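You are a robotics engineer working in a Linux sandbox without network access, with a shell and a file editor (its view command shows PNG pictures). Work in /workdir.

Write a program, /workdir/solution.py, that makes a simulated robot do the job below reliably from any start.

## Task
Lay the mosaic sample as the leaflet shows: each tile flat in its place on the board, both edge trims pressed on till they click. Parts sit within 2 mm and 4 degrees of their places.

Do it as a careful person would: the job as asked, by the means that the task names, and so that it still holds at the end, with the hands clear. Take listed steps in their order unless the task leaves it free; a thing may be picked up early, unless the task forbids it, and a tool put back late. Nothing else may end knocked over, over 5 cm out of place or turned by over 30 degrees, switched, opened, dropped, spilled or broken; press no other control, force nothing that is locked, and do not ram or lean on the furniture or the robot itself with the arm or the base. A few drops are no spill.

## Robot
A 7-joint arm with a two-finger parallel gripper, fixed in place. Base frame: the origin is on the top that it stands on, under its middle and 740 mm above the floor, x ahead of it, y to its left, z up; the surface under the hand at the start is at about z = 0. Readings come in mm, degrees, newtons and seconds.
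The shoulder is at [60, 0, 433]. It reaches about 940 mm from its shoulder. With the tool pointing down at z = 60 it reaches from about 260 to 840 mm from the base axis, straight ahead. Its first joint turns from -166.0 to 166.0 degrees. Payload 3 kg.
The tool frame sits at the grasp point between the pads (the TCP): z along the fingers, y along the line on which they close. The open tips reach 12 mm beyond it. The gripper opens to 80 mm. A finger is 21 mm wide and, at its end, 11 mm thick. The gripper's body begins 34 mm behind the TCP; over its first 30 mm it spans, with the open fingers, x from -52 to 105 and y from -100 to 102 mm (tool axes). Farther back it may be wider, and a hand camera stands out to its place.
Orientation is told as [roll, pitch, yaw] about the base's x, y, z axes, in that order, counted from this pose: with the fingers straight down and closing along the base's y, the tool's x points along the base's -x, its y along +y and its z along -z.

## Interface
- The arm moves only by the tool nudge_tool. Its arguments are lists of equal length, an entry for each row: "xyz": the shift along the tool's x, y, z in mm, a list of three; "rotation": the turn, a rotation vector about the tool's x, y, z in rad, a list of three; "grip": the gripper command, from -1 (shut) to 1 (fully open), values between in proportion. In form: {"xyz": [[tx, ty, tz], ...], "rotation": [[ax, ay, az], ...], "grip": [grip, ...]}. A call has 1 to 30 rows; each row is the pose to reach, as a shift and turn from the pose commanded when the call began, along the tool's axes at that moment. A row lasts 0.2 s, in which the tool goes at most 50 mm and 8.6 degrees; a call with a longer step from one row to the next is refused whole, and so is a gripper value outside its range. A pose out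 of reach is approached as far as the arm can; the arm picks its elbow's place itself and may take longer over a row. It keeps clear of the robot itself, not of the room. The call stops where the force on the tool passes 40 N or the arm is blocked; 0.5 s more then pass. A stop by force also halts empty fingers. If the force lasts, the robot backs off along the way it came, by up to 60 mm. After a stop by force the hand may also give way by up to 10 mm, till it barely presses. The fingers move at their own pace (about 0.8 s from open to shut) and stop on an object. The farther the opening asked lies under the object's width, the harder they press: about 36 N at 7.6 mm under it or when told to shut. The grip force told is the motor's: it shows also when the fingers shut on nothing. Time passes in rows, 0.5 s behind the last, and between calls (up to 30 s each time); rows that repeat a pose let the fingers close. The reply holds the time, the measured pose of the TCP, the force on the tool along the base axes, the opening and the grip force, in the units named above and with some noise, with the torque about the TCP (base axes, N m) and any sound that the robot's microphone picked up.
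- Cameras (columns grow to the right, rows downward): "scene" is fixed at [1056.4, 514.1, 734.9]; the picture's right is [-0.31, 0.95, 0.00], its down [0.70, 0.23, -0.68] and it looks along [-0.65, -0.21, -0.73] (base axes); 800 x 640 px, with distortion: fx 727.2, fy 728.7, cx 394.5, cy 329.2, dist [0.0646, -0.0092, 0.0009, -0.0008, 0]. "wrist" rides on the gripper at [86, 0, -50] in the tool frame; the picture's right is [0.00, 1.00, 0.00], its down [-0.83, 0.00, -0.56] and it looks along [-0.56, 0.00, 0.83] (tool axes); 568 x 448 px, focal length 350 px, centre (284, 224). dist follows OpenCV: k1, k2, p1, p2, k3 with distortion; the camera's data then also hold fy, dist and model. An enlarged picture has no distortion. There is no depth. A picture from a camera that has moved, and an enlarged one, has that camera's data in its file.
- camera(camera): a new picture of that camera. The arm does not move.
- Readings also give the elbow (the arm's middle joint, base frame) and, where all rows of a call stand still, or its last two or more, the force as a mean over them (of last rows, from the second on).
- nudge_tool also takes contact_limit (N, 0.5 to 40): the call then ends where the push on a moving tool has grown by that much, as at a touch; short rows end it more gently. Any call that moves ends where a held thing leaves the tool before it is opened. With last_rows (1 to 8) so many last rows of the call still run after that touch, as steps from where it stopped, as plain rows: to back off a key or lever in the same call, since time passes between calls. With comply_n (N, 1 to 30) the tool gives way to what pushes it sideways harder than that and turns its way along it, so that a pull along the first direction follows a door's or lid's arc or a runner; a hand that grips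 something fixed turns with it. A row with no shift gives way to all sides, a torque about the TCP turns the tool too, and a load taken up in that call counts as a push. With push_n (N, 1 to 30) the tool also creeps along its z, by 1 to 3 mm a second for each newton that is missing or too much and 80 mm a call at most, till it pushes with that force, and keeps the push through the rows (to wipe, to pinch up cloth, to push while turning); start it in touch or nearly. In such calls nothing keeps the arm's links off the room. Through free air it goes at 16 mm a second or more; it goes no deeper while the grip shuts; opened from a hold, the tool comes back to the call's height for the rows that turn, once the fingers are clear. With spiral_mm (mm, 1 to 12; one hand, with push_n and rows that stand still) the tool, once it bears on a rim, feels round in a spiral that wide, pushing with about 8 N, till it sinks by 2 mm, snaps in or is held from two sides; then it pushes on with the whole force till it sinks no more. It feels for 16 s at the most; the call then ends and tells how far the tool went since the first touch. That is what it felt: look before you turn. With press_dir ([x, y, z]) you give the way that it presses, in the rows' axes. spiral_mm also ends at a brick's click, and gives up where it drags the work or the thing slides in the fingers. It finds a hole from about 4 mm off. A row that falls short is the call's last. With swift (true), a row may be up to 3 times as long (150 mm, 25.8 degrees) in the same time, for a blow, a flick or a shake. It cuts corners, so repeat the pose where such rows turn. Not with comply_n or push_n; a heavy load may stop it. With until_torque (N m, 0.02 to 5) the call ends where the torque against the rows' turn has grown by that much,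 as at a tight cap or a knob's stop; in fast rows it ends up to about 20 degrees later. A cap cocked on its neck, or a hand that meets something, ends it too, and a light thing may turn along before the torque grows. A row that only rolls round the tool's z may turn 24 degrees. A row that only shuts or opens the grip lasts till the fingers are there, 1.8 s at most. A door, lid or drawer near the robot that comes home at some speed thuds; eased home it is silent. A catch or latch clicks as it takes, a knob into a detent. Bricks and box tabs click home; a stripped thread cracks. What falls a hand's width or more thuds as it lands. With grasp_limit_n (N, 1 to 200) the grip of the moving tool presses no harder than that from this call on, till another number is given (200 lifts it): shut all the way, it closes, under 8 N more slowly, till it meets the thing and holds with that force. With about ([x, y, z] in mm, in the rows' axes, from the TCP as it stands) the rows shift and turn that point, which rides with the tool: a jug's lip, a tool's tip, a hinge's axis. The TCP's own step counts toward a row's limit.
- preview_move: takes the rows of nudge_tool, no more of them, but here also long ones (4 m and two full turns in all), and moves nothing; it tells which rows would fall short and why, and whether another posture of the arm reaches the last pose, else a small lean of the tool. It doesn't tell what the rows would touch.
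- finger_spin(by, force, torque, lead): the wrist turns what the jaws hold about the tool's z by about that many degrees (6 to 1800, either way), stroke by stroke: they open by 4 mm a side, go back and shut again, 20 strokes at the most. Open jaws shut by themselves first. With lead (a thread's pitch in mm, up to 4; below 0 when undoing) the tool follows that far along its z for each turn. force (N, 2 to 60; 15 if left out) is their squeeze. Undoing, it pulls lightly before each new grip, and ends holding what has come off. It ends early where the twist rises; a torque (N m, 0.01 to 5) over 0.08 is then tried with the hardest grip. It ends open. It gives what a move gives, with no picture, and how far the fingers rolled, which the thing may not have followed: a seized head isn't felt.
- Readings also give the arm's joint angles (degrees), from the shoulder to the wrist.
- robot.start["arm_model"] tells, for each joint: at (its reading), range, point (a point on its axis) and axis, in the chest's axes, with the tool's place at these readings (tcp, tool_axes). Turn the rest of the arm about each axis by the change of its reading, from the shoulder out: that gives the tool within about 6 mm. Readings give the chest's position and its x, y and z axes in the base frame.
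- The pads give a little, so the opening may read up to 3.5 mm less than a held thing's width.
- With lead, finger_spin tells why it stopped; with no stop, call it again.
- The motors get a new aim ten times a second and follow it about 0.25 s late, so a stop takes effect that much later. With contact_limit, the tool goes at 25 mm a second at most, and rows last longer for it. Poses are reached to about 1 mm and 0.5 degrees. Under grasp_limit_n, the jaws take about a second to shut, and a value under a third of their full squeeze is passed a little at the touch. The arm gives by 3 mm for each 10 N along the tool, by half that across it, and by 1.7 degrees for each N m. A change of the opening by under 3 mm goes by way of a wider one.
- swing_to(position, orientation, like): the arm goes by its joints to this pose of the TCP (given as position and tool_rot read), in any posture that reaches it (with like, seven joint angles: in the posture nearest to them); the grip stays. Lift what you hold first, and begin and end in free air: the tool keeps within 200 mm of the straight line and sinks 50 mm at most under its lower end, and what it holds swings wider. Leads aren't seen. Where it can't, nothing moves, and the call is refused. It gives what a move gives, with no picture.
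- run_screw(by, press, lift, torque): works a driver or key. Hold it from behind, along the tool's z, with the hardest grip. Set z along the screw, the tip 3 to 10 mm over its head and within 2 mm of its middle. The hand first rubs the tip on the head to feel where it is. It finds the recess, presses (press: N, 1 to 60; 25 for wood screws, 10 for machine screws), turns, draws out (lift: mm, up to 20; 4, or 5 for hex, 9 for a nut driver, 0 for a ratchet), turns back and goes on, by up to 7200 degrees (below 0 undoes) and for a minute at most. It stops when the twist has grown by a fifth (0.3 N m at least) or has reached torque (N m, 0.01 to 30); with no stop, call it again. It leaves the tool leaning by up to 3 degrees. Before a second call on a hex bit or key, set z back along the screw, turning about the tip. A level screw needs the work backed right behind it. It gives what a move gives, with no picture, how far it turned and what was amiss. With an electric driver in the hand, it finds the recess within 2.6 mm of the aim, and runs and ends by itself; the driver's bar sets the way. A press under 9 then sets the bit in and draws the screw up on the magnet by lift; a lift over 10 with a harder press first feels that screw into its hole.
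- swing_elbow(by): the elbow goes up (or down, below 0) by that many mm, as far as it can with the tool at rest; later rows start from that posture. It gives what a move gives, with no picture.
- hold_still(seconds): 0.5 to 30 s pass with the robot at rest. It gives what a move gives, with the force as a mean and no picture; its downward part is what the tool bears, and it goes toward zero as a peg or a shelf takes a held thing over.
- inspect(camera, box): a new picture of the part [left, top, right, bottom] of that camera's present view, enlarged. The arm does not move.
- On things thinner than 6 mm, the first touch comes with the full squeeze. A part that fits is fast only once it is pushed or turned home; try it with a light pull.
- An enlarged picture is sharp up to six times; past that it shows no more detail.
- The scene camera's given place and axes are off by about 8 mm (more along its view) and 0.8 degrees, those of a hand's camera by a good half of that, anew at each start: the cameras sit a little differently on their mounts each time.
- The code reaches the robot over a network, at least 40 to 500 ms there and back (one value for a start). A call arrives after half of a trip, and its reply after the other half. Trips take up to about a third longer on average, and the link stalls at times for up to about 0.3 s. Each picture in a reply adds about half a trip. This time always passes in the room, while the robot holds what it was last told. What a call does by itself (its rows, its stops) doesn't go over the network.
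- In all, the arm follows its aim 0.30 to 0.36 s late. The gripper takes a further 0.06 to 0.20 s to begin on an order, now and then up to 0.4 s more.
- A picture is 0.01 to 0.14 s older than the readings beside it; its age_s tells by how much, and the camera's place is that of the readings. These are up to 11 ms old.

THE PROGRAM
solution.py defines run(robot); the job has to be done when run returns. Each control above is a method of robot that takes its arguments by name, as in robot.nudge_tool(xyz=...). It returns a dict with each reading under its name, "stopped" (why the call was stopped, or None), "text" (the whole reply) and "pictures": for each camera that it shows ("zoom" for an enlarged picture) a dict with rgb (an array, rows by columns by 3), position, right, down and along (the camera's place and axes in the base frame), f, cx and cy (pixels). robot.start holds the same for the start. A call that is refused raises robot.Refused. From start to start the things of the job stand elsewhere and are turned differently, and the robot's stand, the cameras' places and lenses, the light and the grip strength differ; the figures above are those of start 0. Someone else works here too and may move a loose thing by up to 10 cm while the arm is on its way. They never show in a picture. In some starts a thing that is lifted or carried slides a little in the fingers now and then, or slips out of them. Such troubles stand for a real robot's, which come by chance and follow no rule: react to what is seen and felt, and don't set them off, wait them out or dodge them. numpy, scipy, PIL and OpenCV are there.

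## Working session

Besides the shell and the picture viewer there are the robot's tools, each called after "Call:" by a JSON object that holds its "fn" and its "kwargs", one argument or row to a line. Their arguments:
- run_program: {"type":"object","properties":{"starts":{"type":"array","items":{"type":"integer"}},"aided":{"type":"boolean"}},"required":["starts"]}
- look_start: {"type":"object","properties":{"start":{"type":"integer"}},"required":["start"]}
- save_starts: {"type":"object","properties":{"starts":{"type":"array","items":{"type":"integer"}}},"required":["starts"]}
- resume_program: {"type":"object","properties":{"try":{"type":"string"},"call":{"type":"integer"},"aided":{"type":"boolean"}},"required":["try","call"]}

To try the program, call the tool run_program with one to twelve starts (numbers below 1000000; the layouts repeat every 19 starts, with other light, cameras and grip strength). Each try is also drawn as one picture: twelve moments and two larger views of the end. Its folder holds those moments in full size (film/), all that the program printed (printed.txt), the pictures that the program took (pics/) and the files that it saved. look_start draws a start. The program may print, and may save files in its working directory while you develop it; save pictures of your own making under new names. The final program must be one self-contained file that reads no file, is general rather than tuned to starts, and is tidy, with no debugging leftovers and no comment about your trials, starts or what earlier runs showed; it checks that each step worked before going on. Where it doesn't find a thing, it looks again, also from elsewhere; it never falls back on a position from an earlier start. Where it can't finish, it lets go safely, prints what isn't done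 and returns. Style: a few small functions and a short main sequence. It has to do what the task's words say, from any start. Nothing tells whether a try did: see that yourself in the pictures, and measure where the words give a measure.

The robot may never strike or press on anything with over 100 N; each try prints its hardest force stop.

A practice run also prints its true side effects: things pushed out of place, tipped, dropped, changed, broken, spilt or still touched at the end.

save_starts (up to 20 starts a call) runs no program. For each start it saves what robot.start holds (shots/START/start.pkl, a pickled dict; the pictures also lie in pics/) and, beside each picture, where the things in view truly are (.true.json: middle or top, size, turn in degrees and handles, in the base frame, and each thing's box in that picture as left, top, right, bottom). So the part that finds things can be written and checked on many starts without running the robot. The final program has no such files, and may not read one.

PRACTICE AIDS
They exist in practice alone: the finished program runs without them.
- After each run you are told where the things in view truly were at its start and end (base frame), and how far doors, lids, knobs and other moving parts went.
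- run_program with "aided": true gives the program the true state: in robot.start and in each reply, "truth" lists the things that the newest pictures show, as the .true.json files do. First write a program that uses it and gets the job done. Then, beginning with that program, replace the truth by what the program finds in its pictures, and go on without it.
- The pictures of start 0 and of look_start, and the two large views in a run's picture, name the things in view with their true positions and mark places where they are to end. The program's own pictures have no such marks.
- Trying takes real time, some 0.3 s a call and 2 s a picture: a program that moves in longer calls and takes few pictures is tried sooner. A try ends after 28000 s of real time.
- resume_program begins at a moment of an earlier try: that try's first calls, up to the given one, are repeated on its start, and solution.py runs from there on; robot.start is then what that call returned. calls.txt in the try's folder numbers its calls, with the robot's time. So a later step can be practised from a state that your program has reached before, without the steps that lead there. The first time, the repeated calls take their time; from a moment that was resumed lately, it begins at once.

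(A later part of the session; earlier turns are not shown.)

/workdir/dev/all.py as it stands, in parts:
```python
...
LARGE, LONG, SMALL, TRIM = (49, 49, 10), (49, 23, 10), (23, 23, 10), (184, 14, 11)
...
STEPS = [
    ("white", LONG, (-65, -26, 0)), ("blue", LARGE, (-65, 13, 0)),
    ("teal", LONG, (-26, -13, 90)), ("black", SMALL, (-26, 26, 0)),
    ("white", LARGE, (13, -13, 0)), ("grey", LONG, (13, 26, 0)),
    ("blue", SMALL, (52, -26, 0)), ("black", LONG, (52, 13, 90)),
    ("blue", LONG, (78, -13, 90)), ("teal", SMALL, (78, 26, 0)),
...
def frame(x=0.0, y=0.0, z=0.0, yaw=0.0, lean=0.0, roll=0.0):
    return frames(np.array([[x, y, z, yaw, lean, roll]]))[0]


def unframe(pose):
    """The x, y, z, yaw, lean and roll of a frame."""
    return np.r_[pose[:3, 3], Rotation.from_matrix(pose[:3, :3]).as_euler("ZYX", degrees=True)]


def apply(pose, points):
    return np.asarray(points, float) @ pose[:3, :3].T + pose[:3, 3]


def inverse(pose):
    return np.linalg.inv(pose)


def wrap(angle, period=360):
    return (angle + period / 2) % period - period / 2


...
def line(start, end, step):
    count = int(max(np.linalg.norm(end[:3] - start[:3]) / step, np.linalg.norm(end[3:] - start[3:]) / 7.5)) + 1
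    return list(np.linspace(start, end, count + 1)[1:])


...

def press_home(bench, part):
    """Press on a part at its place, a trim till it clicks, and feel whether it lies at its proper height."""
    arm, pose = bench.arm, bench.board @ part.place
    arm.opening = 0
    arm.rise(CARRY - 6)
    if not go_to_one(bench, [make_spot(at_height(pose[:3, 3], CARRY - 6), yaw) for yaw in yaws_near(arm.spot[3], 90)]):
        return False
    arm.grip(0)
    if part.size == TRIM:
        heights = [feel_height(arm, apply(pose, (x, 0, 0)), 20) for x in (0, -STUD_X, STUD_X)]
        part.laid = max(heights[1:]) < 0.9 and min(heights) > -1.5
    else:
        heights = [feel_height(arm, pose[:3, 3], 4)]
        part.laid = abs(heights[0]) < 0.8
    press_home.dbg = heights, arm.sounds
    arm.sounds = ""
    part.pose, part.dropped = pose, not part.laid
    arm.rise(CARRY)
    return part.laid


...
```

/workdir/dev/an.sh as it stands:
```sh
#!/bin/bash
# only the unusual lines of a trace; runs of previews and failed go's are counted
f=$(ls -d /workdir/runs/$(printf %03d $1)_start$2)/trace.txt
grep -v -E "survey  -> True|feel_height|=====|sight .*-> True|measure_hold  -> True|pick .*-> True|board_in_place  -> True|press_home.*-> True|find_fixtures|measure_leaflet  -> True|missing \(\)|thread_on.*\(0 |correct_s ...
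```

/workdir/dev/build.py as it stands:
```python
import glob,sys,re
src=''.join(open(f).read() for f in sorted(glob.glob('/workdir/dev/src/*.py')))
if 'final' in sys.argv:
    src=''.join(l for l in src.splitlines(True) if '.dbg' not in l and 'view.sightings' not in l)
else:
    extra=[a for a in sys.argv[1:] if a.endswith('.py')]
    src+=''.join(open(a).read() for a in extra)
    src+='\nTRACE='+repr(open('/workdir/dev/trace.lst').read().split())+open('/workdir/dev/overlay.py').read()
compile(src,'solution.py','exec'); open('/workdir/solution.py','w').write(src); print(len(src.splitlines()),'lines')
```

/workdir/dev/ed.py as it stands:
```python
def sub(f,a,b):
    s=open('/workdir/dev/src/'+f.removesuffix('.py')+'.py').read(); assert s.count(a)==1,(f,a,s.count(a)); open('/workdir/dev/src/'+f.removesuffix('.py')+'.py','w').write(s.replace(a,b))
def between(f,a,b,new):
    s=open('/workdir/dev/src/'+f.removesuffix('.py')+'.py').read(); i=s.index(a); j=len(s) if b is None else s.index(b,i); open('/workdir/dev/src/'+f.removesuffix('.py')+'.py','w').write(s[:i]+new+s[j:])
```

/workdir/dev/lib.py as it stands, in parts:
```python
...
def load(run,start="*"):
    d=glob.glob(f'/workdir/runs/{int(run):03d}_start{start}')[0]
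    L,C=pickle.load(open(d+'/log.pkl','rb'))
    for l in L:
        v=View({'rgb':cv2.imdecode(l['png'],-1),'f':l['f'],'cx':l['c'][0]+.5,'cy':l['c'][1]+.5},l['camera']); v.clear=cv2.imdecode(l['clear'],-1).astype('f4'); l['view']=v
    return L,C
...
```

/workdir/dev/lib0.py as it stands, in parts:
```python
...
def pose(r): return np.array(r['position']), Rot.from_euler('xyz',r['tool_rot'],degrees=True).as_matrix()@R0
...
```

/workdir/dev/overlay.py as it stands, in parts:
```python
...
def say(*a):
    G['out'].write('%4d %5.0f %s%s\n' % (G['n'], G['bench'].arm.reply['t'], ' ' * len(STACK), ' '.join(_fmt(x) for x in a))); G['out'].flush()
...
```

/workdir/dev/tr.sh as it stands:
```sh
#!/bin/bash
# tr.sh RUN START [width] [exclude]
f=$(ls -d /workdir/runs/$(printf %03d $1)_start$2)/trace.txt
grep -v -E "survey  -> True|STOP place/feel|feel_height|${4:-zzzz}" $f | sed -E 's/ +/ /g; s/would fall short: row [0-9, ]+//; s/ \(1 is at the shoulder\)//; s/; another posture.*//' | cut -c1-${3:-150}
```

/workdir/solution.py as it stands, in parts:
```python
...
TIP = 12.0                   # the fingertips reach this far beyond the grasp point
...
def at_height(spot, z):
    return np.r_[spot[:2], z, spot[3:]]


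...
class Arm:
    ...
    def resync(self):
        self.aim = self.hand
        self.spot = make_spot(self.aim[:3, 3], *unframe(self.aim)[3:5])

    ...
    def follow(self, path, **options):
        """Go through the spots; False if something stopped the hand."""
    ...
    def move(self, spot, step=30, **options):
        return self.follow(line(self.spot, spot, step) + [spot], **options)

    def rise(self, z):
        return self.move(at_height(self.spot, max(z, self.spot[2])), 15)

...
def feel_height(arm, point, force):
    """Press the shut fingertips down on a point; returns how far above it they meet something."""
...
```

```bash
cd /workdir/dev; cat > e8.py <<'E'
from lib import *
import sys
for s in sys.argv[2:]:
  L,C=load(sys.argv[1],s)
  for l in L:
    if l['tag'].endswith('held'):
        k=l['held']; col,size,(x,y,yaw)=STEPS[k]; out=[]
        i=[j for j,c in enumerate(C) if c[0]<l['n']][-1]
        for c in C[i-1:i+3]:
            r=c[2]; H=frame(*r['position'],*r['tool_rot'][::-1]); e=unframe(inverse(l['board']@frame(x,y,26))@H@l['in_hand']); out.append('[%5.2f %5.2f %4.1f %5.2f]'%(*e[:3],wrap(e[3],90)))
        r=C[i][2]
        print(l['n'],k,*out,'tilt',r['tool_rot'][:2],'yaw %.0f'%wrap(r['tool_rot'][2]-unframe(l['board'])[3]))
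E
python3 e8.py 27 49 45
```

```text
577 0 [ 0.13 -0.42  7.0 -0.11] [ 0.16 -0.22  7.6 -0.11] [ 0.16 -0.22  7.6 -0.11] [-1.18 -0.43 20.1 -0.11] tilt [0.0, 0.1] yaw -0
695 0 [-0.04  0.43  6.4  0.09] [ 0.26  0.22  7.0 -0.41] [ 0.25  0.22  6.9 -0.41] [-0.51 -0.78 20.0 -0.41] tilt [0.3, -0.2] yaw -0
760 1 [ 0.27 -0.81  8.3 -0.21] [-0.37  0.29  7.6 -0.21] [-0.43 -0.08  7.5  0.09] [-0.79 -0.43 21.0  0.09] tilt [0.1, 0.2] yaw 90
1038 2 [-0.50 -0.10  6.4 -0.01] [-0.02 -0.27  7.3 -0.01] [ 0.04 -0.61  7.3 -0.01] [ 0.79 -1.03 20.1 -0.01] tilt [0.2, -0.2] yaw 90
1090 3 [ 0.10  0.49  8.0 -0.01] [-0.02 -0.30  8.0 -0.01] [-0.11 -0.19  7.9 -0.01] [-0.19 -1.39 20.8 -0.01] tilt [-0.2, 0.0] yaw 90
1133 4 [ 0.65 -0.41  7.8 -0.21] [ 0.35 -0.36  7.4 -0.21] [ 0.35 -0.36  7.3  0.29] [-1.12 -0.04 19.5  0.29] tilt [-0.1, 0.0] yaw -0
1190 5 [-0.36 -0.94  7.5  0.29] [ 0.14  0.30  7.7  0.29] [ 0.22  0.18  7.7 -0.21] [ 0.39 -1.36 20.5 -0.21] tilt [-0.1, 0.0] yaw 0
1238 6 [-0.21 -0.72  7.6 -0.01] [ 0.17  0.44  7.8 -0.01] [ 0.11  0.44  7.8 -0.01] [ 0.06  1.45 20.8 -0.01] tilt [0.2, 0.3] yaw -0
1284 7 [ 0.35  0.64  6.4  0.19] [ 0.31  0.34  7.5  0.19] [ 0.31  0.29  7.4  0.19] [-0.32  0.08 20.1  0.19] tilt [0.2, 0.1] yaw 90
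1334 8 [ 0.32 -0.54  6.0 -0.01] [-0.46 -0.15  6.9 -0.01] [-0.53  0.07  6.6 -0.01] [ 0.56 -0.11 19.9 -0.01] tilt [0.1, -0.5] yaw 90
1369 9 [ 0.28  0.13  7.9 -0.31] [ 0.35 -0.08  6.9 -0.31] [ 0.35 -0.09  6.9  0.19] [ 0.36  0.01 20.5  0.19] tilt [-0.2, -0.1] yaw -0
1415 10 [ 0.39  0.40  9.5 -0.11] [ 0.62 -0.65  6.0 -0.11] [ 0.65 -0.35  5.5  0.29] [ 0.42 -0.51 18.5  0.29] tilt [-0.1, 0.0] yaw -0
1472 11 [ 0.03  0.05 10.4 -0.01] [ 0.34  0.11  6.2 -0.01] [-0.07  0.07  5.3 -0.01] [-1.36  0.87 18.8 -0.01] tilt [0.0, 0.0] yaw -0
397 0 [ 0.29  1.47  7.6 -0.09] [ 0.37 -0.16  7.4 -0.09] [ 0.43 -0.08  7.3 -0.09] [ 1.26 -0.65 20.2 -0.09] tilt [0.2, -0.1] yaw 180
435 1 [-0.69  0.24  7.1  0.31] [ 0.04 -0.36  6.7 -0.19] [ 0.04 -0.36  6.7 -0.19] [-0.25 -1.02 19.5 -0.19] tilt [0.0, 0.3] yaw 180
608 2 [-0.56  0.92  7.4 -0.09] [ 0.13  0.34  7.4 -0.09] [ 0.13  0.34  7.4 -0.09] [ 0.34  0.29 20.9 -0.09] tilt [0.2, 0.0] yaw 90
654 3 [ 0.51 -0.58  7.2  0.11] [-0.39  0.05  7.4  0.11] [-0.43  0.01  7.3 -0.39] [-0.07  0.75 20.9 -0.39] tilt [0.3, -0.1] yaw 90
690 4 [-0.33  0.50  7.6  0.11] [-0.32  0.36  7.3  0.11] [-0.42  0.32  7.2  0.11] [-0.86  0.56 19.8  0.11] tilt [0.2, 0.2] yaw 0
733 5 [ 0.27 -0.37  7.1 -0.19] [ 0.27 -0.37  7.1 -0.19] [ 0.27 -0.37  7.1 -0.19] [-0.01 -0.39 20.8 -0.19] tilt [-0.1, 0.0] yaw -0
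780 6 [-0.31  0.32  7.7  0.01] [-0.30  0.18  7.6 -0.09] [-0.37  0.24  7.6 -0.09] [ 0.04 -0.21 19.9  0.01] tilt [0.0, 0.1] yaw -0
823 7 [-0.16 -0.41  7.3  0.21] [-0.03 -0.25  7.4  0.21] [-0.11 -0.19  7.4 -0.29] [-1.14  0.28 19.8 -0.29] tilt [0.0, -0.1] yaw 0
889 8 [-0.28  0.89  7.1 -0.29] [ 0.27  0.30  7.7 -0.29] [ 0.19  0.37  7.5  0.21] [ 0.12  0.29 20.8  0.21] tilt [0.1, 0.0] yaw 90
935 9 [-0.33 -0.32  6.5 -0.09] [-0.40 -0.39  7.5 -0.09] [-0.40 -0.39  7.4 -0.09] [-0.06  0.63 21.2 -0.09] tilt [0.1, 0.0] yaw -0
973 10 [ 0.12  0.18  9.7 -0.09] [ 0.40  0.35  6.0 -0.09] [ 0.42  0.07  5.0 -0.09] [ 1.04 -0.45 18.0 -0.09] tilt [0.0, 0.0] yaw -0
1030 11 [ 1.34 -0.28  9.9 -0.29] [ 1.41 -0.20  6.2 -0.29] [ 1.65 -0.09  5.1 -0.29] [ 1.37 -0.25 18.7 -0.29] tilt [0.3, -0.1] yaw -0
```

```bash
cd /workdir/dev; cat > p5.py <<'E'

def run(robot):
    arm = Arm(robot); arm.opening = 0; np.set_printoptions(suppress=True, precision=2)
    point = np.array([481.7, -260.2, 26.0])
    h = feel_height(arm, point, 4); print('h', h)
    spot = np.r_[point[:2], point[2] + TIP + h, arm.spot[3:]]
    arm.move(at_height(spot, spot[2] - 0.5), 3)
    for r in (1, 2, 3):
        arm.follow([spot + (r * np.cos(a), r * np.sin(a), -0.5, 0, 0) for a in np.linspace(0, 2 * np.pi, 13)], push_n=3)
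        print(r, arm.reply['position'], arm.reply['contact_force'], arm.reply.get('heard'), arm.reply['stopped'])
        arm.resync(); spot = at_height(spot, arm.spot[2] + 0.5)
    arm.rise(52)
    print('h', feel_height(arm, point, 4))
E
cat src/*.py p5.py > ../solution.py
```

```text
(no output)
```

Call:
{"fn": "resume_program", "kwargs": {
  "try": "027_start49",
  "call": 587
}}

```text
start 49: the program ran to its end; ended at 960 s after 11 calls; force stops 2, the hardest at 40 N; side effects: none; picture: runs/032_start49/film.png
truly, at the start (base frame, mm): sample board middle [530.0, -226.0, 11.0], turned 9.0 degrees; large mosaic tile middle [682.0, -15.0, 5.0], turned -159.0 degrees; long mosaic tile middle [212.0, -70.0, 5.0], turned 42.0 degrees; small mosaic tile middle [804.0, -298.0, 5.0], turned -5.0 degrees; long mosaic tile middle [242.0, -181.0, 5.0], turned 100.0 degrees; long mosaic tile middle [838.0, -151.0, 5.0], turned 2.0 degrees; large mosaic tile middle [532.0, -351.0, 5.0], turned -4.0 degrees; long mosaic tile middle [366.0, -259.0, 5.0], turned -6.0 degrees; small mosaic tile middle [311.0, -232.0, 5.0], turned 164.0 degrees; small mosaic tile middle [731.0, -118.0, 5.0], turned 174.0 degrees; long mosaic tile middle [784.0, -243.0, 5.0], turned 131.0 degrees; edge trim middle [482.0, -98.0, 6.0], turned 2.0 degrees; edge trim middle [505.0, -32.0, 6.0], turned -171.0 degrees; leaflet middle [497.0, 139.0, 133.0], turned -1.0 degrees
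truly, at the end (base frame, mm): sample board middle [530.0, -227.0, 11.0], turned 9.0 degrees; large mosaic tile middle [682.0, -15.0, 5.0], turned -159.0 degrees; long mosaic tile middle [357.0, -103.0, 5.0], turned 101.0 degrees; small mosaic tile middle [804.0, -298.0, 5.0], turned -5.0 degrees; long mosaic tile middle [838.0, -151.0, 5.0], turned 2.0 degrees; large mosaic tile middle [532.0, -351.0, 5.0], turned -4.0 degrees; small mosaic tile middle [731.0, -118.0, 5.0], turned 174.0 degrees; long mosaic tile middle [784.0, -243.0, 5.0], turned 131.0 degrees; edge trim middle [482.0, -98.0, 6.0], turned 2.0 degrees; edge trim middle [505.0, -32.0, 6.0], turned -171.0 degrees; leaflet middle [497.0, 139.0, 133.0], turned -1.0 degrees
h -5.899999999999999
1 [479.9, -260.6, 28.0] [-0.3, 0.7, 0.8] None None
2 [484.5, -259.5, 28.2] [-0.1, 0.3, -0.1] None None
3 [484.0, -260.6, 27.7] [-1.3, 0.5, 0.8] None None
h -4.799999999999997
```

```bash
cd /workdir/dev; python3 - <<'E'
from ed import *
sub('90_job','''def press_home(bench, part):''','''def rub_in(arm, point):
    """Circle lightly on a tile that rides on a rib, so that it slides into its pocket."""
    spot = np.r_[point[:2], point[2] + TIP - 1.3, arm.spot[3:]]
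    circles = [spot + np.r_[apply(frame(yaw=turn), (min(1 + turn / 360, 3), 0, 0)), 0, 0] for turn in range(0, 1080, 30)]
    arm.follow(line(arm.spot, spot, 3) + circles + [spot])
    arm.rise(spot[2] + 8)


def press_home(bench, part):''')
sub('90_job','''        heights = [feel_height(arm, pose[:3, 3], 4)]
        part.laid = abs(heights[0]) < 0.8
''','''        heights = [feel_height(arm, pose[:3, 3], 4)]
        while 0.8 <= heights[-1] < 6 and len(heights) < 3:
            rub_in(arm, pose[:3, 3] + (0, 0, heights[-1]))
            heights.append(feel_height(arm, pose[:3, 3], 4))
        part.laid = abs(heights[-1]) < 0.8
''')
E
cat > x_off.py <<'E'

_carry0 = carry; _RNG = np.random.default_rng(); _SEEN = set()
def carry(bench, part):
    spot = _carry0(bench, part)
    if spot is not None and part.size != TRIM and id(part) not in _SEEN:
        _SEEN.add(id(part)); d = np.r_[apply(frame(yaw=_RNG.uniform(0, 360)), (_RNG.uniform(1.2, 2.6), 0, 0)), _RNG.normal(), 0]
        say('OFFSET', apply(frame(yaw=-unframe(bench.board)[3]), d[:3])[:2], d[3]); spot = spot + d
    return spot
E
python3 build.py x_off.py
```

```text
1615 lines
```

Call:
{"fn": "run_program", "kwargs": {
  "starts": [57,62,63,64,65,68,73,71],
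  "aided": true
}}

```text
start 57: the program ran to its end; ended at 1236 s after 778 calls; force stops 0; side effects: none; picture: runs/033_start57/film.png
truly, at the start (base frame, mm): sample board middle [448.0, 270.0, 11.0], turned -134.0 degrees; large mosaic tile middle [603.0, 480.0, 5.0], turned 135.0 degrees; long mosaic tile middle [624.0, 312.0, 5.0], turned 148.0 degrees; small mosaic tile middle [551.0, 417.0, 5.0], turned -131.0 degrees; long mosaic tile middle [235.0, 47.0, 5.0], turned 155.0 degrees; long mosaic tile middle [654.0, 432.0, 5.0], turned 74.0 degrees; large mosaic tile middle [303.0, 117.0, 5.0], turned -121.0 degrees; long mosaic tile middle [353.0, 30.0, 5.0], turned 173.0 degrees; small mosaic tile middle [435.0, 463.0, 5.0], turned 3.0 degrees; small mosaic tile middle [570.0, 632.0, 5.0], turned 76.0 degrees; long mosaic tile middle [513.0, 480.0, 5.0], turned 37.0 degrees; edge trim middle [407.0, 533.0, 6.0], turned 45.0 degrees; edge trim middle [338.0, 323.0, 6.0], turned 40.0 degrees; leaflet middle [258.0, 592.0, 133.0], turned 41.0 degrees
truly, at the end (base frame, mm): sample board middle [449.0, 270.0, 11.0], turned -134.0 degrees; large mosaic tile middle [495.0, 299.0, 21.0], turned 46.0 degrees; long mosaic tile middle [467.0, 326.0, 21.0], turned -134.0 degrees; small mosaic tile middle [477.0, 262.0, 21.0], turned -134.0 degrees; long mosaic tile middle [449.0, 289.0, 21.0], turned -44.0 degrees; long mosaic tile middle [450.0, 234.0, 21.0], turned -134.0 degrees; large mosaic tile middle [422.0, 261.0, 21.0], turned -134.0 degrees; long mosaic tile middle [413.0, 215.0, 21.0], turned 137.0 degrees; small mosaic tile middle [385.0, 242.0, 21.0], turned 46.0 degrees; small mosaic tile middle [404.0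, 188.0, 21.0], turned 136.0 degrees; long mosaic tile middle [377.0, 214.0, 21.0], turned -43.0 degrees; edge trim middle [406.0, 295.0, 22.0], turned 46.0 degrees; edge trim middle [475.0, 228.0, 22.0], turned 46.0 degrees; leaflet middle [258.0, 592.0, 133.0], turned 41.0 degrees
All tiles and both trims are laid.
calls 777 pics 76 real 543 cpu 14

start 62: the program ran to its end; ended at 1133 s after 783 calls; force stops 0; side effects: none; picture: runs/033_start62/film.png
truly, at the start (base frame, mm): sample board middle [338.0, -235.0, 11.0], turned 0.0 degrees; large mosaic tile middle [393.0, -336.0, 5.0], turned 95.0 degrees; long mosaic tile middle [146.0, -271.0, 5.0], turned -96.0 degrees; small mosaic tile middle [728.0, -165.0, 5.0], turned 46.0 degrees; long mosaic tile middle [124.0, -163.0, 5.0], turned 75.0 degrees; long mosaic tile middle [621.0, -141.0, 5.0], turned 152.0 degrees; large mosaic tile middle [449.0, -24.0, 5.0], turned 87.0 degrees; long mosaic tile middle [-23.0, -197.0, 5.0], turned 179.0 degrees; small mosaic tile middle [53.0, -231.0, 5.0], turned -152.0 degrees; small mosaic tile middle [676.0, -255.0, 5.0], turned -15.0 degrees; long mosaic tile middle [648.0, -331.0, 5.0], turned -30.0 degrees; edge trim middle [290.0, -119.0, 6.0], turned 171.0 degrees; edge trim middle [536.0, -184.0, 6.0], turned -85.0 degrees
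truly, at the end (base frame, mm): sample board middle [338.0, -235.0, 11.0], turned 0.0 degrees; large mosaic tile middle [285.0, -222.0, 21.0], turned 90.0 degrees; long mosaic tile middle [285.0, -261.0, 21.0], turned -179.0 degrees; small mosaic tile middle [324.0, -209.0, 21.0], turned 0.0 degrees; long mosaic tile middle [324.0, -248.0, 21.0], turned 90.0 degrees; long mosaic tile middle [363.0, -209.0, 21.0], turned 180.0 degrees; large mosaic tile middle [363.0, -248.0, 21.0], turned 0.0 degrees; long mosaic tile middle [402.0, -222.0, 21.0], turned 90.0 degrees; small mosaic tile middle [402.0, -261.0, 21.0], turned 90.0 degrees; small mosaic tile middle [428.0, -209.0, 21.0], turned 90.0 degrees; long mosaic tile middle [428.0, -248.0, 21.0], turned -90.0 degrees; edge trim middle [350.0, -283.0, 22.0], turned 0.0 degrees; edge trim middle [350.0, -187.0, 22.0], turned 180.0 degrees; leaflet middle [445.0, 148.0, 133.0], turned 9.0 degrees
All tiles and both trims are laid.
calls 783 pics 78 real 509 cpu 17

start 63: the program ran to its end; ended at 1106 s after 808 calls; force stops 0; side effects: none; picture: runs/033_start63/film.png
truly, at the start (base frame, mm): sample board middle [512.0, 231.0, 11.0], turned 180.0 degrees; large mosaic tile middle [369.0, 346.0, 5.0], turned -106.0 degrees; long mosaic tile middle [529.0, 81.0, 5.0], turned -61.0 degrees; small mosaic tile middle [242.0, 222.0, 5.0], turned 23.0 degrees; long mosaic tile middle [662.0, 123.0, 5.0], turned 0.0 degrees; long mosaic tile middle [229.0, 26.0, 5.0], turned 125.0 degrees; large mosaic tile middle [770.0, 213.0, 5.0], turned 116.0 degrees; long mosaic tile middle [596.0, 11.0, 5.0], turned 5.0 degrees; small mosaic tile middle [601.0, 128.0, 5.0], turned -30.0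 degrees; small mosaic tile middle [301.0, 244.0, 5.0], turned -72.0 degrees; long mosaic tile middle [234.0, 152.0, 5.0], turned 96.0 degrees; edge trim middle [171.0, 173.0, 6.0], turned 89.0 degrees; edge trim middle [383.0, 70.0, 6.0], turned -46.0 degrees
truly, at the end (base frame, mm): sample board middle [512.0, 231.0, 11.0], turned 180.0 degrees; large mosaic tile middle [565.0, 218.0, 21.0], turned -91.0 degrees; long mosaic tile middle [565.0, 257.0, 21.0], turned 0.0 degrees; small mosaic tile middle [526.0, 205.0, 21.0], turned 0.0 degrees; long mosaic tile middle [525.0, 244.0, 21.0], turned 90.0 degrees; long mosaic tile middle [487.0, 205.0, 21.0], turned 180.0 degrees; large mosaic tile middle [487.0, 244.0, 21.0], turned 90.0 degrees; long mosaic tile middle [447.0, 218.0, 21.0], turned -90.0 degrees; small mosaic tile middle [448.0, 257.0, 21.0], turned 89.0 degrees; small mosaic tile middle [421.0, 205.0, 21.0], turned -90.0 degrees; long mosaic tile middle [422.0, 245.0, 21.0], turned 89.0 degrees; edge trim middle [499.0, 183.0, 22.0], turned 0.0 degrees; edge trim middle [500.0, 279.0, 22.0], turned 0.0 degrees; leaflet middle [475.0, -141.0, 133.0], turned -175.0 degrees
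All tiles and both trims are laid.
calls 808 pics 78 real 517 cpu 17

start 64: the program ran to its end; ended at 1098 s after 799 calls; force stops 0; side effects: none; picture: runs/033_start64/film.png
truly, at the start (base frame, mm): sample board middle [461.0, 286.0, 11.0], turned 40.0 degrees; large mosaic tile middle [576.0, 414.0, 5.0], turned 96.0 degrees; long mosaic tile middle [185.0, 176.0, 5.0], turned -160.0 degrees; small mosaic tile middle [424.0, 496.0, 5.0], turned -58.0 degrees; long mosaic tile middle [273.0, 74.0, 5.0], turned 77.0 degrees; long mosaic tile middle [471.0, 536.0, 5.0], turned -10.0 degrees; large mosaic tile middle [324.0, 149.0, 5.0], turned 118.0 degrees; long mosaic tile middle [334.0, 407.0, 5.0], turned -141.0 degrees; small mosaic tile middle [251.0, 314.0, 5.0], turned 56.0 degrees; small mosaic tile middle [679.0, 436.0, 5.0], turned -148.0 degrees; long mosaic tile middle [638.0, 529.0, 5.0], turned -126.0 degrees; edge trim middle [385.0, 361.0, 6.0], turned 46.0 degrees; edge trim middle [593.0, 264.0, 6.0], turned 51.0 degrees; leaflet middle [300.0, 620.0, 133.0], turned 46.0 degrees
truly, at the end (base frame, mm): sample board middle [461.0, 286.0, 11.0], turned 40.0 degrees; large mosaic tile middle [412.0, 262.0, 21.0], turned 129.0 degrees; long mosaic tile middle [437.0, 233.0, 21.0], turned -141.0 degrees; small mosaic tile middle [434.0, 297.0, 21.0], turned -50.0 degrees; long mosaic tile middle [458.0, 267.0, 21.0], turned -50.0 degrees; long mosaic tile middle [464.0, 322.0, 21.0], turned -140.0 degrees; large mosaic tile middle [488.0, 292.0, 21.0], turned 39.0 degrees; long mosaic tile middle [502.0, 337.0, 21.0], turned 130.0 degrees; small mosaic tile middle [527.0, 307.0, 21.0], turned -51.0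 degrees; small mosaic tile middle [514.0, 364.0, 21.0], turned 129.0 degrees; long mosaic tile middle [539.0, 334.0, 21.0], turned 130.0 degrees; edge trim middle [501.0, 257.0, 22.0], turned 40.0 degrees; edge trim middle [440.0, 331.0, 22.0], turned 40.0 degrees; leaflet middle [300.0, 620.0, 133.0], turned 46.0 degrees
All tiles and both trims are laid.
calls 799 pics 90 real 532 cpu 26

start 65: the program ran to its end; ended at 1834 s after 1120 calls; force stops 0; side effects: none; picture: runs/033_start65/film.png
truly, at the start (base frame, mm): sample board middle [440.0, 179.0, 11.0], turned 45.0 degrees; large mosaic tile middle [593.0, 319.0, 5.0], turned 132.0 degrees; long mosaic tile middle [176.0, 157.0, 5.0], turned -124.0 degrees; small mosaic tile middle [699.0, 330.0, 5.0], turned 77.0 degrees; long mosaic tile middle [359.0, -4.0, 5.0], turned 131.0 degrees; long mosaic tile middle [487.0, 390.0, 5.0], turned 111.0 degrees; large mosaic tile middle [280.0, 43.0, 5.0], turned 177.0 degrees; long mosaic tile middle [234.0, 217.0, 5.0], turned 117.0 degrees; small mosaic tile middle [285.0, -64.0, 5.0], turned 2.0 degrees; small mosaic tile middle [657.0, 455.0, 5.0], turned 87.0 degrees; long mosaic tile middle [550.0, 566.0, 5.0], turned 39.0 degrees; edge trim middle [392.0, 302.0, 6.0], turned 51.0 degrees; edge trim middle [324.0, 319.0, 6.0], turned 35.0 degrees
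truly, at the end (base frame, mm): sample board middle [441.0, 179.0, 11.0], turned 45.0 degrees; large mosaic tile middle [394.0, 151.0, 21.0], turned 45.0 degrees; long mosaic tile middle [158.0, 150.0, 5.0], turned -159.0 degrees; small mosaic tile middle [412.0, 188.0, 21.0], turned 45.0 degrees; long mosaic tile middle [440.0, 160.0, 21.0], turned 135.0 degrees; long mosaic tile middle [440.0, 215.0, 21.0], turned -135.0 degrees; large mosaic tile middle [467.0, 188.0, 21.0], turned 45.0 degrees; long mosaic tile middle [477.0, 234.0, 21.0], turned 135.0 degrees; small mosaic tile middle [505.0, 206.0, 21.0], turned -135.0 degrees; small mosaic tile middle [486.0, 261.0, 21.0], turned 135.0 degrees; long mosaic tile middle [514.0, 234.0, 21.0], turned -45.0 degrees; edge trim middle [415.0, 222.0, 22.0], turned 45.0 degrees; edge trim middle [483.0, 154.0, 22.0], turned -135.0 degrees; leaflet middle [205.0, 482.0, 133.0], turned 52.0 degrees
TROUBLE the white long tile could not be laid
TROUBLE the white long tile could not be laid
TROUBLE the white long tile could not be laid
Not laid: white long tile
calls 1120 pics 111 real 2248 cpu 1495

start 68: the program ran to its end; ended at 1454 s after 918 calls; force stops 0; side effects: none; picture: runs/033_start68/film.png
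truly, at the start (base frame, mm): sample board middle [530.0, -226.0, 11.0], turned 9.0 degrees; large mosaic tile middle [682.0, -15.0, 5.0], turned -159.0 degrees; long mosaic tile middle [212.0, -70.0, 5.0], turned 42.0 degrees; small mosaic tile middle [804.0, -298.0, 5.0], turned -5.0 degrees; long mosaic tile middle [242.0, -181.0, 5.0], turned 100.0 degrees; long mosaic tile middle [838.0, -151.0, 5.0], turned 2.0 degrees; large mosaic tile middle [532.0, -351.0, 5.0], turned -4.0 degrees; long mosaic tile middle [366.0, -259.0, 5.0], turned -6.0 degrees; small mosaic tile middle [311.0, -232.0, 5.0], turned 164.0 degrees; small mosaic tile middle [731.0, -118.0, 5.0], turned 174.0 degrees; long mosaic tile middle [784.0, -243.0, 5.0], turned 131.0 degrees; edge trim middle [482.0, -98.0, 6.0], turned 2.0 degrees; edge trim middle [505.0, -32.0, 6.0], turned -171.0 degrees
truly, at the end (base frame, mm): sample board middle [530.0, -226.0, 11.0], turned 9.0 degrees; large mosaic tile middle [476.0, -221.0, 21.0], turned -171.0 degrees; long mosaic tile middle [482.0, -260.0, 21.0], turned -172.0 degrees; small mosaic tile middle [513.0, -202.0, 21.0], turned -171.0 degrees; long mosaic tile middle [519.0, -241.0, 21.0], turned 99.0 degrees; long mosaic tile middle [551.0, -197.0, 21.0], turned -171.0 degrees; large mosaic tile middle [557.0, -235.0, 21.0], turned -171.0 degrees; long mosaic tile middle [592.0, -204.0, 21.0], turned 99.0 degrees; small mosaic tile middle [598.0, -243.0, 21.0], turned -171.0 degrees; small mosaic tile middle [615.0, -187.0, 21.0], turned 99.0 degrees; long mosaic tile middle [621.0, -226.0, 21.0], turned 99.0 degrees; edge trim middle [549.0, -272.0, 22.0], turned 9.0 degrees; edge trim middle [535.0, -177.0, 22.0], turned -171.0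 degrees; leaflet middle [497.0, 139.0, 133.0], turned -1.0 degrees
All tiles and both trims are laid.
calls 918 pics 87 real 624 cpu 21

start 73: the program ran to its end; ended at 1629 s after 1088 calls; force stops 0; side effects: none; picture: runs/033_start73/film.png
truly, at the start (base frame, mm): sample board middle [379.0, -21.0, 11.0], turned 179.0 degrees; large mosaic tile middle [485.0, 253.0, 5.0], turned 73.0 degrees; long mosaic tile middle [222.0, -13.0, 5.0], turned -126.0 degrees; small mosaic tile middle [628.0, 233.0, 5.0], turned 124.0 degrees; long mosaic tile middle [179.0, 125.0, 5.0], turned -175.0 degrees; long mosaic tile middle [639.0, 11.0, 5.0], turned 14.0 degrees; large mosaic tile middle [381.0, 212.0, 5.0], turned -33.0 degrees; long mosaic tile middle [247.0, 225.0, 5.0], turned 32.0 degrees; small mosaic tile middle [249.0, 159.0, 5.0], turned 95.0 degrees; small mosaic tile middle [464.0, 172.0, 5.0], turned -131.0 degrees; long mosaic tile middle [574.0, 155.0, 5.0], turned 171.0 degrees; edge trim middle [421.0, 103.0, 6.0], turned 3.0 degrees; edge trim middle [741.0, 50.0, 6.0], turned 119.0 degrees
truly, at the end (base frame, mm): sample board middle [379.0, -21.0, 11.0], turned 179.0 degrees; large mosaic tile middle [432.0, -35.0, 21.0], turned -1.0 degrees; long mosaic tile middle [147.0, -34.0, 5.0], turned -118.0 degrees; small mosaic tile middle [392.0, -47.0, 21.0], turned -1.0 degrees; long mosaic tile middle [393.0, -8.0, 21.0], turned 89.0 degrees; long mosaic tile middle [353.0, -46.0, 21.0], turned 179.0 degrees; large mosaic tile middle [354.0, -8.0, 21.0], turned -1.0 degrees; long mosaic tile middle [315.0, -32.0, 21.0], turned 89.0 degrees; small mosaic tile middle [315.0, 7.0, 21.0], turned 89.0 degrees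; small mosaic tile middle [288.0, -45.0, 21.0], turned -1.0 degrees; long mosaic tile middle [289.0, -6.0, 21.0], turned 89.0 degrees; edge trim middle [366.0, -69.0, 22.0], turned -1.0 degrees; edge trim middle [368.0, 27.0, 22.0], turned 179.0 degrees; leaflet middle [378.0, 415.0, 133.0], turned 4.0 degrees
TROUBLE the white long tile is nowhere to be seen
TROUBLE the white long tile is nowhere to be seen
Stopped: the board or the leaflet is nowhere to be seen
Not laid: white long tile
calls 1088 pics 169 real 756 cpu 57

start 71: the program ran to its end; ended at 1101 s after 832 calls; force stops 0; side effects: none; picture: runs/033_start71/film.png
truly, at the start (base frame, mm): sample board middle [85.0, -415.0, 11.0], turned -42.0 degrees; large mosaic tile middle [452.0, -619.0, 5.0], turned -43.0 degrees; long mosaic tile middle [52.0, -557.0, 5.0], turned 153.0 degrees; small mosaic tile middle [167.0, -349.0, 5.0], turned 161.0 degrees; long mosaic tile middle [-177.0, -220.0, 5.0], turned -123.0 degrees; long mosaic tile middle [347.0, -599.0, 5.0], turned -24.0 degrees; large mosaic tile middle [250.0, -373.0, 5.0], turned 173.0 degrees; long mosaic tile middle [-46.0, -333.0, 5.0], turned -122.0 degrees; small mosaic tile middle [256.0, -466.0, 5.0], turned -161.0 degrees; small mosaic tile middle [416.0, -697.0, 5.0], turned 115.0 degrees; long mosaic tile middle [210.0, -549.0, 5.0], turned 94.0 degrees; edge trim middle [101.0, -221.0, 6.0], turned -44.0 degrees; edge trim middle [385.0, -481.0, 6.0], turned -52.0 degrees; leaflet middle [434.0, -210.0, 133.0], turned -53.0 degrees
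truly, at the end (base frame, mm): sample board middle [85.0, -415.0, 11.0], turned -42.0 degrees; large mosaic tile middle [54.0, -369.0, 21.0], turned 48.0 degrees; long mosaic tile middle [28.0, -398.0, 21.0], turned 138.0 degrees; small mosaic tile middle [92.0, -386.0, 21.0], turned 137.0 degrees; long mosaic tile middle [66.0, -415.0, 21.0], turned -132.0 degrees; long mosaic tile middle [121.0, -412.0, 21.0], turned -42.0 degrees; large mosaic tile middle [94.0, -441.0, 21.0], turned 48.0 degrees; long mosaic tile middle [141.0, -448.0, 21.0], turned -132.0 degrees; small mosaic tile middle [115.0, -477.0, 21.0], turned -132.0 degrees; small mosaic tile middle [169.0, -456.0, 21.0], turned -43.0 degrees; long mosaic tile middle [143.0, -485.0, 21.0], turned 48.0 degrees; edge trim middle [61.0, -458.0, 22.0], turned 138.0 degrees; edge trim middle [126.0, -387.0, 22.0], turned -42.0 degrees; leaflet middle [434.0, -210.0, 133.0], turned -53.0 degrees
All tiles and both trims are laid.
calls 832 pics 83 real 514 cpu 16
```

```bash
cd /workdir/dev; grep -h -E "OFFSET|press_home .*tile" ../runs/033_start*/trace.txt | grep -A1 OFFSET | grep -v "^--" | paste - - | sed -E 's/ +/ /g; s/[0-9]+ [0-9]+ (OFFSET|press_home)//g' | awk '{n=gsub(/[0-9]\.[0-9][0-9]( |\))/,"&")} 1' | grep -E "\([-0-9.]+ [-0-9.]+|False" | cut -c1-100; grep -c OFFSET ../runs/033_start*/trace.txt | tr '\n' ' '; for s in 57 62 63 64 68 71; do echo == $s; ./an.sh 33 $s 130 "OFFSET|noted"; done
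```

```text
  [-1.77 -1.17] -1.46	  white long tile -> True ((2.70 -0.20) ) 
  [2.33 0.96] 1.73	  teal long tile -> True ((3.20 -0.10) ) 
  [-2.3 1.1] -0.31	  grey long tile -> True ((2.70 2.60 0.00) ) 
  [-2.06 -0.59] 0.23	  black small tile -> True ((3.70 0.00) ) 
  [0.01 2.31] -0.45	  white large tile -> True ((2.80 0.00) ) 
  [-0.03 -2.37] -0.07	  blue long tile -> True ((3.00 0.10) ) 
  [-2.05 -0.44] -1.12	  blue large tile -> True ((2.70 -0.20) ) 
  [-0.35 -2.2 ] -0.04	  white large tile -> True ((2.70 0.00) ) 
  [ 0.62 -1.46] -0.78	  blue long tile -> True ((2.40 0.00) ) 
  [ 1.96 -0.83] 0.76	  grey long tile -> False ((2.90 2.70 2.60) ) 
  [-0.26 -2.48] 0.70	  blue long tile -> True ((2.80 0.00) ) 
  [-2.44 -0.55] -0.35	  teal long tile -> True ((3.80 -0.00) ) 
  [-2.07 -0.07] 0.48	  black long tile -> True ((3.90 -0.00) ) 
  [ 1.88 -1.29] -0.28	  teal small tile -> True ((3.70 -0.10) ) 
  [-2.19 -1.37] -0.81	  black small tile -> True ((3.50 -0.00) ) 
  [-1.21 -2.29] 0.35	  white large tile -> False ((2.50 2.50 2.60) ) 
  [-0.02 1.48] -0.97	  black long tile -> True ((2.90 -0.30) ) 
  [-1.56 -1.07] -1.64	  blue long tile -> True ((3.70 -0.10) ) 
  [-1.97 -1.34] -0.61	  blue large tile -> True ((2.80 2.80 -0.20) ) 
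  [-2.57 -0.38] 0.49	  blue small tile -> True ((3.80 -0.10) ) 
  [0.65 2.48] 1.13	  blue long tile -> True ((2.60 -0.10) ) 
  [-0.5 -2.03] -1.37	  teal long tile -> True ((2.60 0.00) ) 
../runs/033_start57/trace.txt:10 ../runs/033_start62/trace.txt:10 ../runs/033_start63/trace.txt:10 ../runs/033_start64/trace.txt:10 ../runs/033_start65/trace.txt:9 ../runs/033_start68/trace.txt:10 ../runs/033_start71/trace.txt:10 ../runs/033_start73/trace.txt:9 == 57
 32 43 measure_board 1 -> True ([-1.66 0.49 0.58 -3.69 -2.79 -3.06 -0.76 0.03 0.15] 0.89 8 4) 
   (17 previews, 17 body ; 2 go failed 151 224 go [231.48 44.71 90. 153. 0. ] -> False )
 174 263 REFUSED swing_to (409.16 94.00 130.00) [ 42. 35. -37. 133. -130. -27. -11.] it found no way there; nothing moved
   (0 previews, 0 body ; 1 go failed 174 263 go [448.24 289.81 58. 136.21 0. ] -> False )
 507 803 pick teal small tile G[569.9 631.9 17.4 250.3 20. ] o38.91706013930629 -> False 
 512 813 set_down -> None 
 578 914 shove gold edge trim -> True 
== 62
 26 34 measure_board 1 -> True ([-2.63 -1.32 -1.5 1.08 1.38 -2.65 -0.3 -0.16 -0.18] 0.98 7 3) 
   (16 previews, 16 body ; 3 go failed 155 209 go [ 124.38 -162.85 41.37 89.86 -20. ] -> False )
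 162 225 pick teal long tile G[ 123.6 -165.8 17.4 84.9 -20. ] o42.033671826955626 -> False 
 171 244 set_down -> None 
== 63
 30 33 measure_board 1 -> True ([-0.95 -0.95 0.05 2.38 -2.82 -9.45 -0. 0.48 0.15] 0.99 8 4) 
 302 399 pick grey long tile G[229.9 27.2 14.5 204.5 0. ] o66.2494879839376 -> False 
 307 408 set_down -> None 
 582 781 shove gold edge trim -> False 
   (10 previews, 10 body ; 2 go failed 605 810 go [173.01 261.56 39.5 98.69 0. ] -> False )
 620 840 pick gold edge trim G[174. 260.5 17.4 268.7 -12. ] o28.000000000000004 -> False 
 629 858 set_down -> None 
 653 886 STOP place/thread_on the force on the tool changed by as much (516.50 184.10 40.60) (0.60 -0.20 0.30) 13.50
 661 896 STOP place/thread_on the force on the tool changed by as much (513.80 183.80 39.80) (1.30 -0.20 0.10) 13.50
 670 907 STOP place/thread_on the force on the tool changed by as much (518.20 184.50 40.60) (-0.30 0.20 0.40) 13.50
 672 910 STOP place/thread_on the force on the tool changed by as much (511.30 183.90 40.60) (0.20 0.40 0.60) 13.50
 674 914 STOP place/thread_on the force on the tool changed by as much (514.40 183.90 39.80) (-0.10 -0.40 -0.10) 13.50
== 64
 30 32 measure_board 1 -> True ([ 0.38 -0.94 0.22 -0.31 -0.65 3.98 -0.17 -0.08 -0.18] 0.99 8 2) 
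 54 72 pick white long tile G[185.1 176.1 17.8 200.1 -25. ] o37.0 -> False 
   (4 previews, 0 body joint 5, 6 ; 1 go failed 58 72 go [185.12 296.13 58. 212.58 -25. ] -> False )
 63 83 set_down -> None 
 332 453 press_home grey long tile -> False ((2.90 2.70 2.60) ) 
 335 456 change_on_board grey long tile -> [465.4 322.4 28. 42. 0. 0. ] 0.79 
 345 471 fit_freely grey long tile [465.4 322.4 28. 42. 0. 0. ] -> [469.9 327.1 28.3 38.9 -5.3 0.2] (0.51 3) 
 345 471 find_dropped grey long tile -> None 
 351 489 pick grey long tile G[482.5 337.3 38.8 38.9 0. ] o37.0 -> False 
 356 498 set_down -> None 
 485 666 pick blue long tile G[637.7 528.8 16.4 234.2 12. ] o37.0 -> False 
 490 674 set_down -> None 
 616 840 STOP place/carry/go the held thing left the tool (427.90 319.40 58.30) (0.00 -0.10 1.10) 0.20
   (0 previews, 0 body ; 1 go failed 616 843 go [428.29 320.21 58. 39.76 0. ] -> False )
 619 845 change_on_board gold edge trim -> [450.4 322.4 28. 42. 0. 0. ] 0.51 
 631 862 fit_freely gold edge trim [450.4 322.4 28. 42. 0. 0. ] -> [452.4 324.4 37. 40.7 0.3 1.5] (0.46 3) 
 631 862 find_dropped gold edge trim -> None 
 637 875 pick gold edge trim G[452.4 324.4 41.4 40.7 0. ] o28.0 -> False 
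 642 884 set_down -> None 
== 68
 29 40 measure_board 1 -> True ([ 0.58 -0.31 -0.02 2.16 -1.49 -0.52 0.05 0.32 -0.06] 0.99 8 4) 
   (57 previews, 57 body ; 11 go failed 157 224 go [211.54 -70.08 41.37 146.74 -20. ] -> False )
 174 266 pick white long tile G[ 211.5 -70.1 17.4 -153.3 -20. ] o45.274960583236805 -> False 
 179 276 set_down -> None 
 321 496 pick black small tile G[ 804.2 -298. 17.4 175.8 20. ] o31.000000000000004 -> False 
 417 666 press_home white large tile -> False ((2.50 2.50 2.60) ) 
 420 671 change_on_board white large tile -> [ 555.7 -239.2 28. 6. 0. 0. ] 0.59 
 430 687 fit_freely white large tile [ 555.7 -239.2 28. 6. 0. 0. ] -> [ 557.6 -242.8 28.5 7.5 -0. -5.8] (0.64 3) 
 430 687 find_dropped white large tile -> None 
 436 700 pick white large tile G[ 557.6 -242.8 33.5 7.5 0. ] o63.0 -> False 
 441 710 set_down -> None 
 485 783 pick grey long tile G[ 837.5 -150.8 16.4 182.3 12. ] o37.0 -> False 
 490 792 set_down -> None 
 763 1207 shove gold edge trim -> True 
== 71
 33 40 measure_board 1 -> True ([-0.6 -0.18 -0.11 -2.73 6.03 -2.05 0.07 -0.06 0.08] 0.99 8 4) 
 257 324 STOP place/carry/go the held thing left the tool (211.50 -392.30 57.30) (0.30 0.00 0.10) 30.70
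   (0 previews, 0 body ; 1 go failed 257 326 go [ 94.41 -441.07 58. -42.39 0. ] -> False )
 262 331 change_on_board white large tile -> [ 188.6 -409.6 28. 60. 0. 0. ] 0.54 
 272 346 fit_freely white large tile [ 188.6 -409.6 28. 60. 0. 0. ] -> [ 203.9 -406.9 15.1 53.3 1.5 -12.9] (0.26 3) 
 272 346 find_dropped white large tile -> None 
 278 360 pick white large tile G[ 203.9 -406.9 14.5 53.3 0. ] o63.0 -> False 
 283 368 set_down -> None 
 386 495 pick blue small tile G[ 256. -466. 15.5 -70.4 0. ] o37 -> False 
 471 598 STOP place the force on the tool changed by as much (138.80 -447.70 38.30) (-0.10 0.30 -0.10) 48.20
 550 713 pick teal small tile G[ 416.5 -696.3 16.4 114.2 12. ] o37.0 -> False 
 555 721 set_down -> None 
 690 902 STOP place/thread_on the force on the tool changed by as much (114.30 -376.80 39.80) (0.20 -0.80 0.10) 13.80
 692 905 STOP place/thread_on the force on the tool changed by as much (113.70 -376.80 39.80) (-0.20 -0.30 1.40) 13.80
 700 917 thread_on [ 114.09 -377.13 58. -42.39 0. ] -> None (1.30 38.60) 
```

```bash
cd /workdir/dev; ./tr.sh 33 65 150 "preview|OFFSET|noted" | head -14; echo; ./tr.sh 33 73 150 "preview|OFFSET|noted" | head -14;  ./an.sh 33 73 130 "OFFSET|noted" | tail -32
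```

```text
 2 1 find_fixtures -> None 
 32 40 measure_board 1 -> True ([ 0.35 -2.2 0.05 0.04 -2.74 -2.43 -0.04 -0.05 0.32] 1.00 8 4) 
 37 48 measure_leaflet -> True 
 40 54 correct_scene_camera -> None ([ 3.14 0.92 -3.31 0.13 0.21 -0.11] (True True)) 
 44 59 ===== 0 white long tile [177.7 158.2 10. 57. 0. 0. ]
 62 105 sight white long tile -> True (1.00 True [ 0.73 -0.41 -1.41] [176.7 157.1 10. 56.6 0. 0. ]) 
 76 130 pick white long tile G[176.7 157.1 17.8 176.6 -25. ] o67.9352447854375 -> False 
 79 133 sight white long tile -> True (1.00 True [ 0.76 -0.34 -0.63] [176.5 156.5 10. 56.6 0. 0. ]) 
 86 147 STOP pick the held thing left the tool (176.80 156.90 33.40) (0.40 0.50 -1.20) 11.50
 86 148 pick white long tile G[176.5 156.5 17.8 176.6 -25. ] o67.9352447854375 -> False 
 94 167 set_down -> None 
 98 175 change_on_board white long tile -> None 0.23 
 112 199 sight white long tile -> False 
 127 234 fit_freely white long tile [161.2 150.7 10. 21. 0. 0. ] -> [158.4 149.6 10. 21.2 1.1 -1.4] (0.62 1) 

 2 2 find_fixtures -> None 
 20 27 measure_board 1 -> True ([ 0.46 -1.65 0.51 -2.44 -1.88 6.25 -0.38 0.52 0.23] 0.90 5 1) 
 25 36 measure_leaflet -> True 
 29 42 correct_scene_camera -> None ([ 6.47 1.78 -0.36 -0.91 0.81 -0.26] (True True)) 
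 39 64 ===== 0 white long tile [219.6 -16.2 10. 54. 0. 0. ]
 47 79 sight white long tile -> True (0.99 True [ 0.84 -0.33 -0.85] [221.4 -13.6 10. 54.8 0. 0. ]) 
 52 79 go [221.4 -13.65 38.5 159.81 0. ] -> False 
 59 94 pick white long tile G[221.4 -13.6 16.4 149.8 -12. ] o64.81812228969167 -> False 
 62 97 sight white long tile -> False 
 73 115 sight white long tile -> False 
 106 176 TROUBLE the white long tile is nowhere to be seen
 106 176 ===== 1 blue large tile [484.9 253. 10. 72. 0. 0. ]
 109 182 sight blue large tile -> True (0.99 True [-0.24 -0.54 0.05] [484.4 252.7 10. 73.4 0. 0. ]) 
 121 197 measure_hold -> True (-0.28 0.49) 
 20 27 measure_board 1 -> True ([ 0.46 -1.65 0.51 -2.44 -1.88 6.25 -0.38 0.52 0.23] 0.90 5 1) 
   (5 previews, 5 body ; 1 go failed 52 79 go [221.4 -13.65 38.5 159.81 0. ] -> False )
 59 94 pick white long tile G[221.4 -13.6 16.4 149.8 -12. ] o64.81812228969167 -> False 
 62 97 sight white long tile -> False 
 73 115 sight white long tile -> False 
 106 176 TROUBLE the white long tile is nowhere to be seen
 159 258 pick teal long tile G[179.1 124.6 17.8 186.4 -25. ] o37.0 -> False 
   (4 previews, 0 body joint 5, 6 ; 1 go failed 163 258 go [319.14 184.55 58. 175.59 -25. ] -> False )
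 172 276 set_down -> None 
 417 635 pick black long tile G[247.5 224.9 14.5 132.3 0. ] o66.2494879839376 -> False 
 422 643 set_down -> None 
 574 858 STOP pick the held thing left the tool (748.70 36.90 59.20) (0.40 1.10 -0.10) 0.10
 581 869 change_on_board gold edge trim -> None 0.14 
 589 878 sight gold edge trim -> False 
 605 904 fit_freely gold edge trim [740.1 51.2 11. 119.8 0. 0. ] -> [740.9 49.7 10.2 120.2 0.3 -5.7] (0.42 3) 
 605 904 find_dropped gold edge trim -> None 
 631 938 STOP place/thread_on the force on the tool changed by as much (381.90 26.60 41.20) (1.10 0.80 1.00) 13.50
 636 944 STOP place/thread_on the force on the tool changed by as much (382.90 26.90 41.20) (-1.00 -0.20 0.40) 13.50
 644 954 STOP place/thread_on the force on the tool changed by as much (381.90 26.80 41.20) (3.00 -1.00 -0.40) 13.50
 653 965 STOP place/thread_on the force on the tool changed by as much (384.80 26.30 42.20) (-0.20 1.00 0.50) 13.50
 665 979 STOP place/thread_on the force on the tool changed by as much (379.30 26.70 42.00) (0.90 -0.50 1.90) 13.50
 670 985 STOP place/thread_on the force on the tool changed by as much (382.40 26.80 38.80) (1.00 1.80 -0.80) 13.50
 748 1094 press_home white long tile -> False ((-5.10) ) 
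 859 1256 change_on_board white long tile -> [318.4 -3.5 28. 126. 0. 0. ] 0.26 
 889 1310 fit_freely white long tile [318.4 -3.5 28. 126. 0. 0. ] -> None (0.22 3) 
 914 1356 sight white long tile -> False 
 943 1410 find_dropped white long tile -> None [10.5]
 976 1470 TROUBLE the white long tile is nowhere to be seen
 997 1499 measure_board 0.10 -> False 
```

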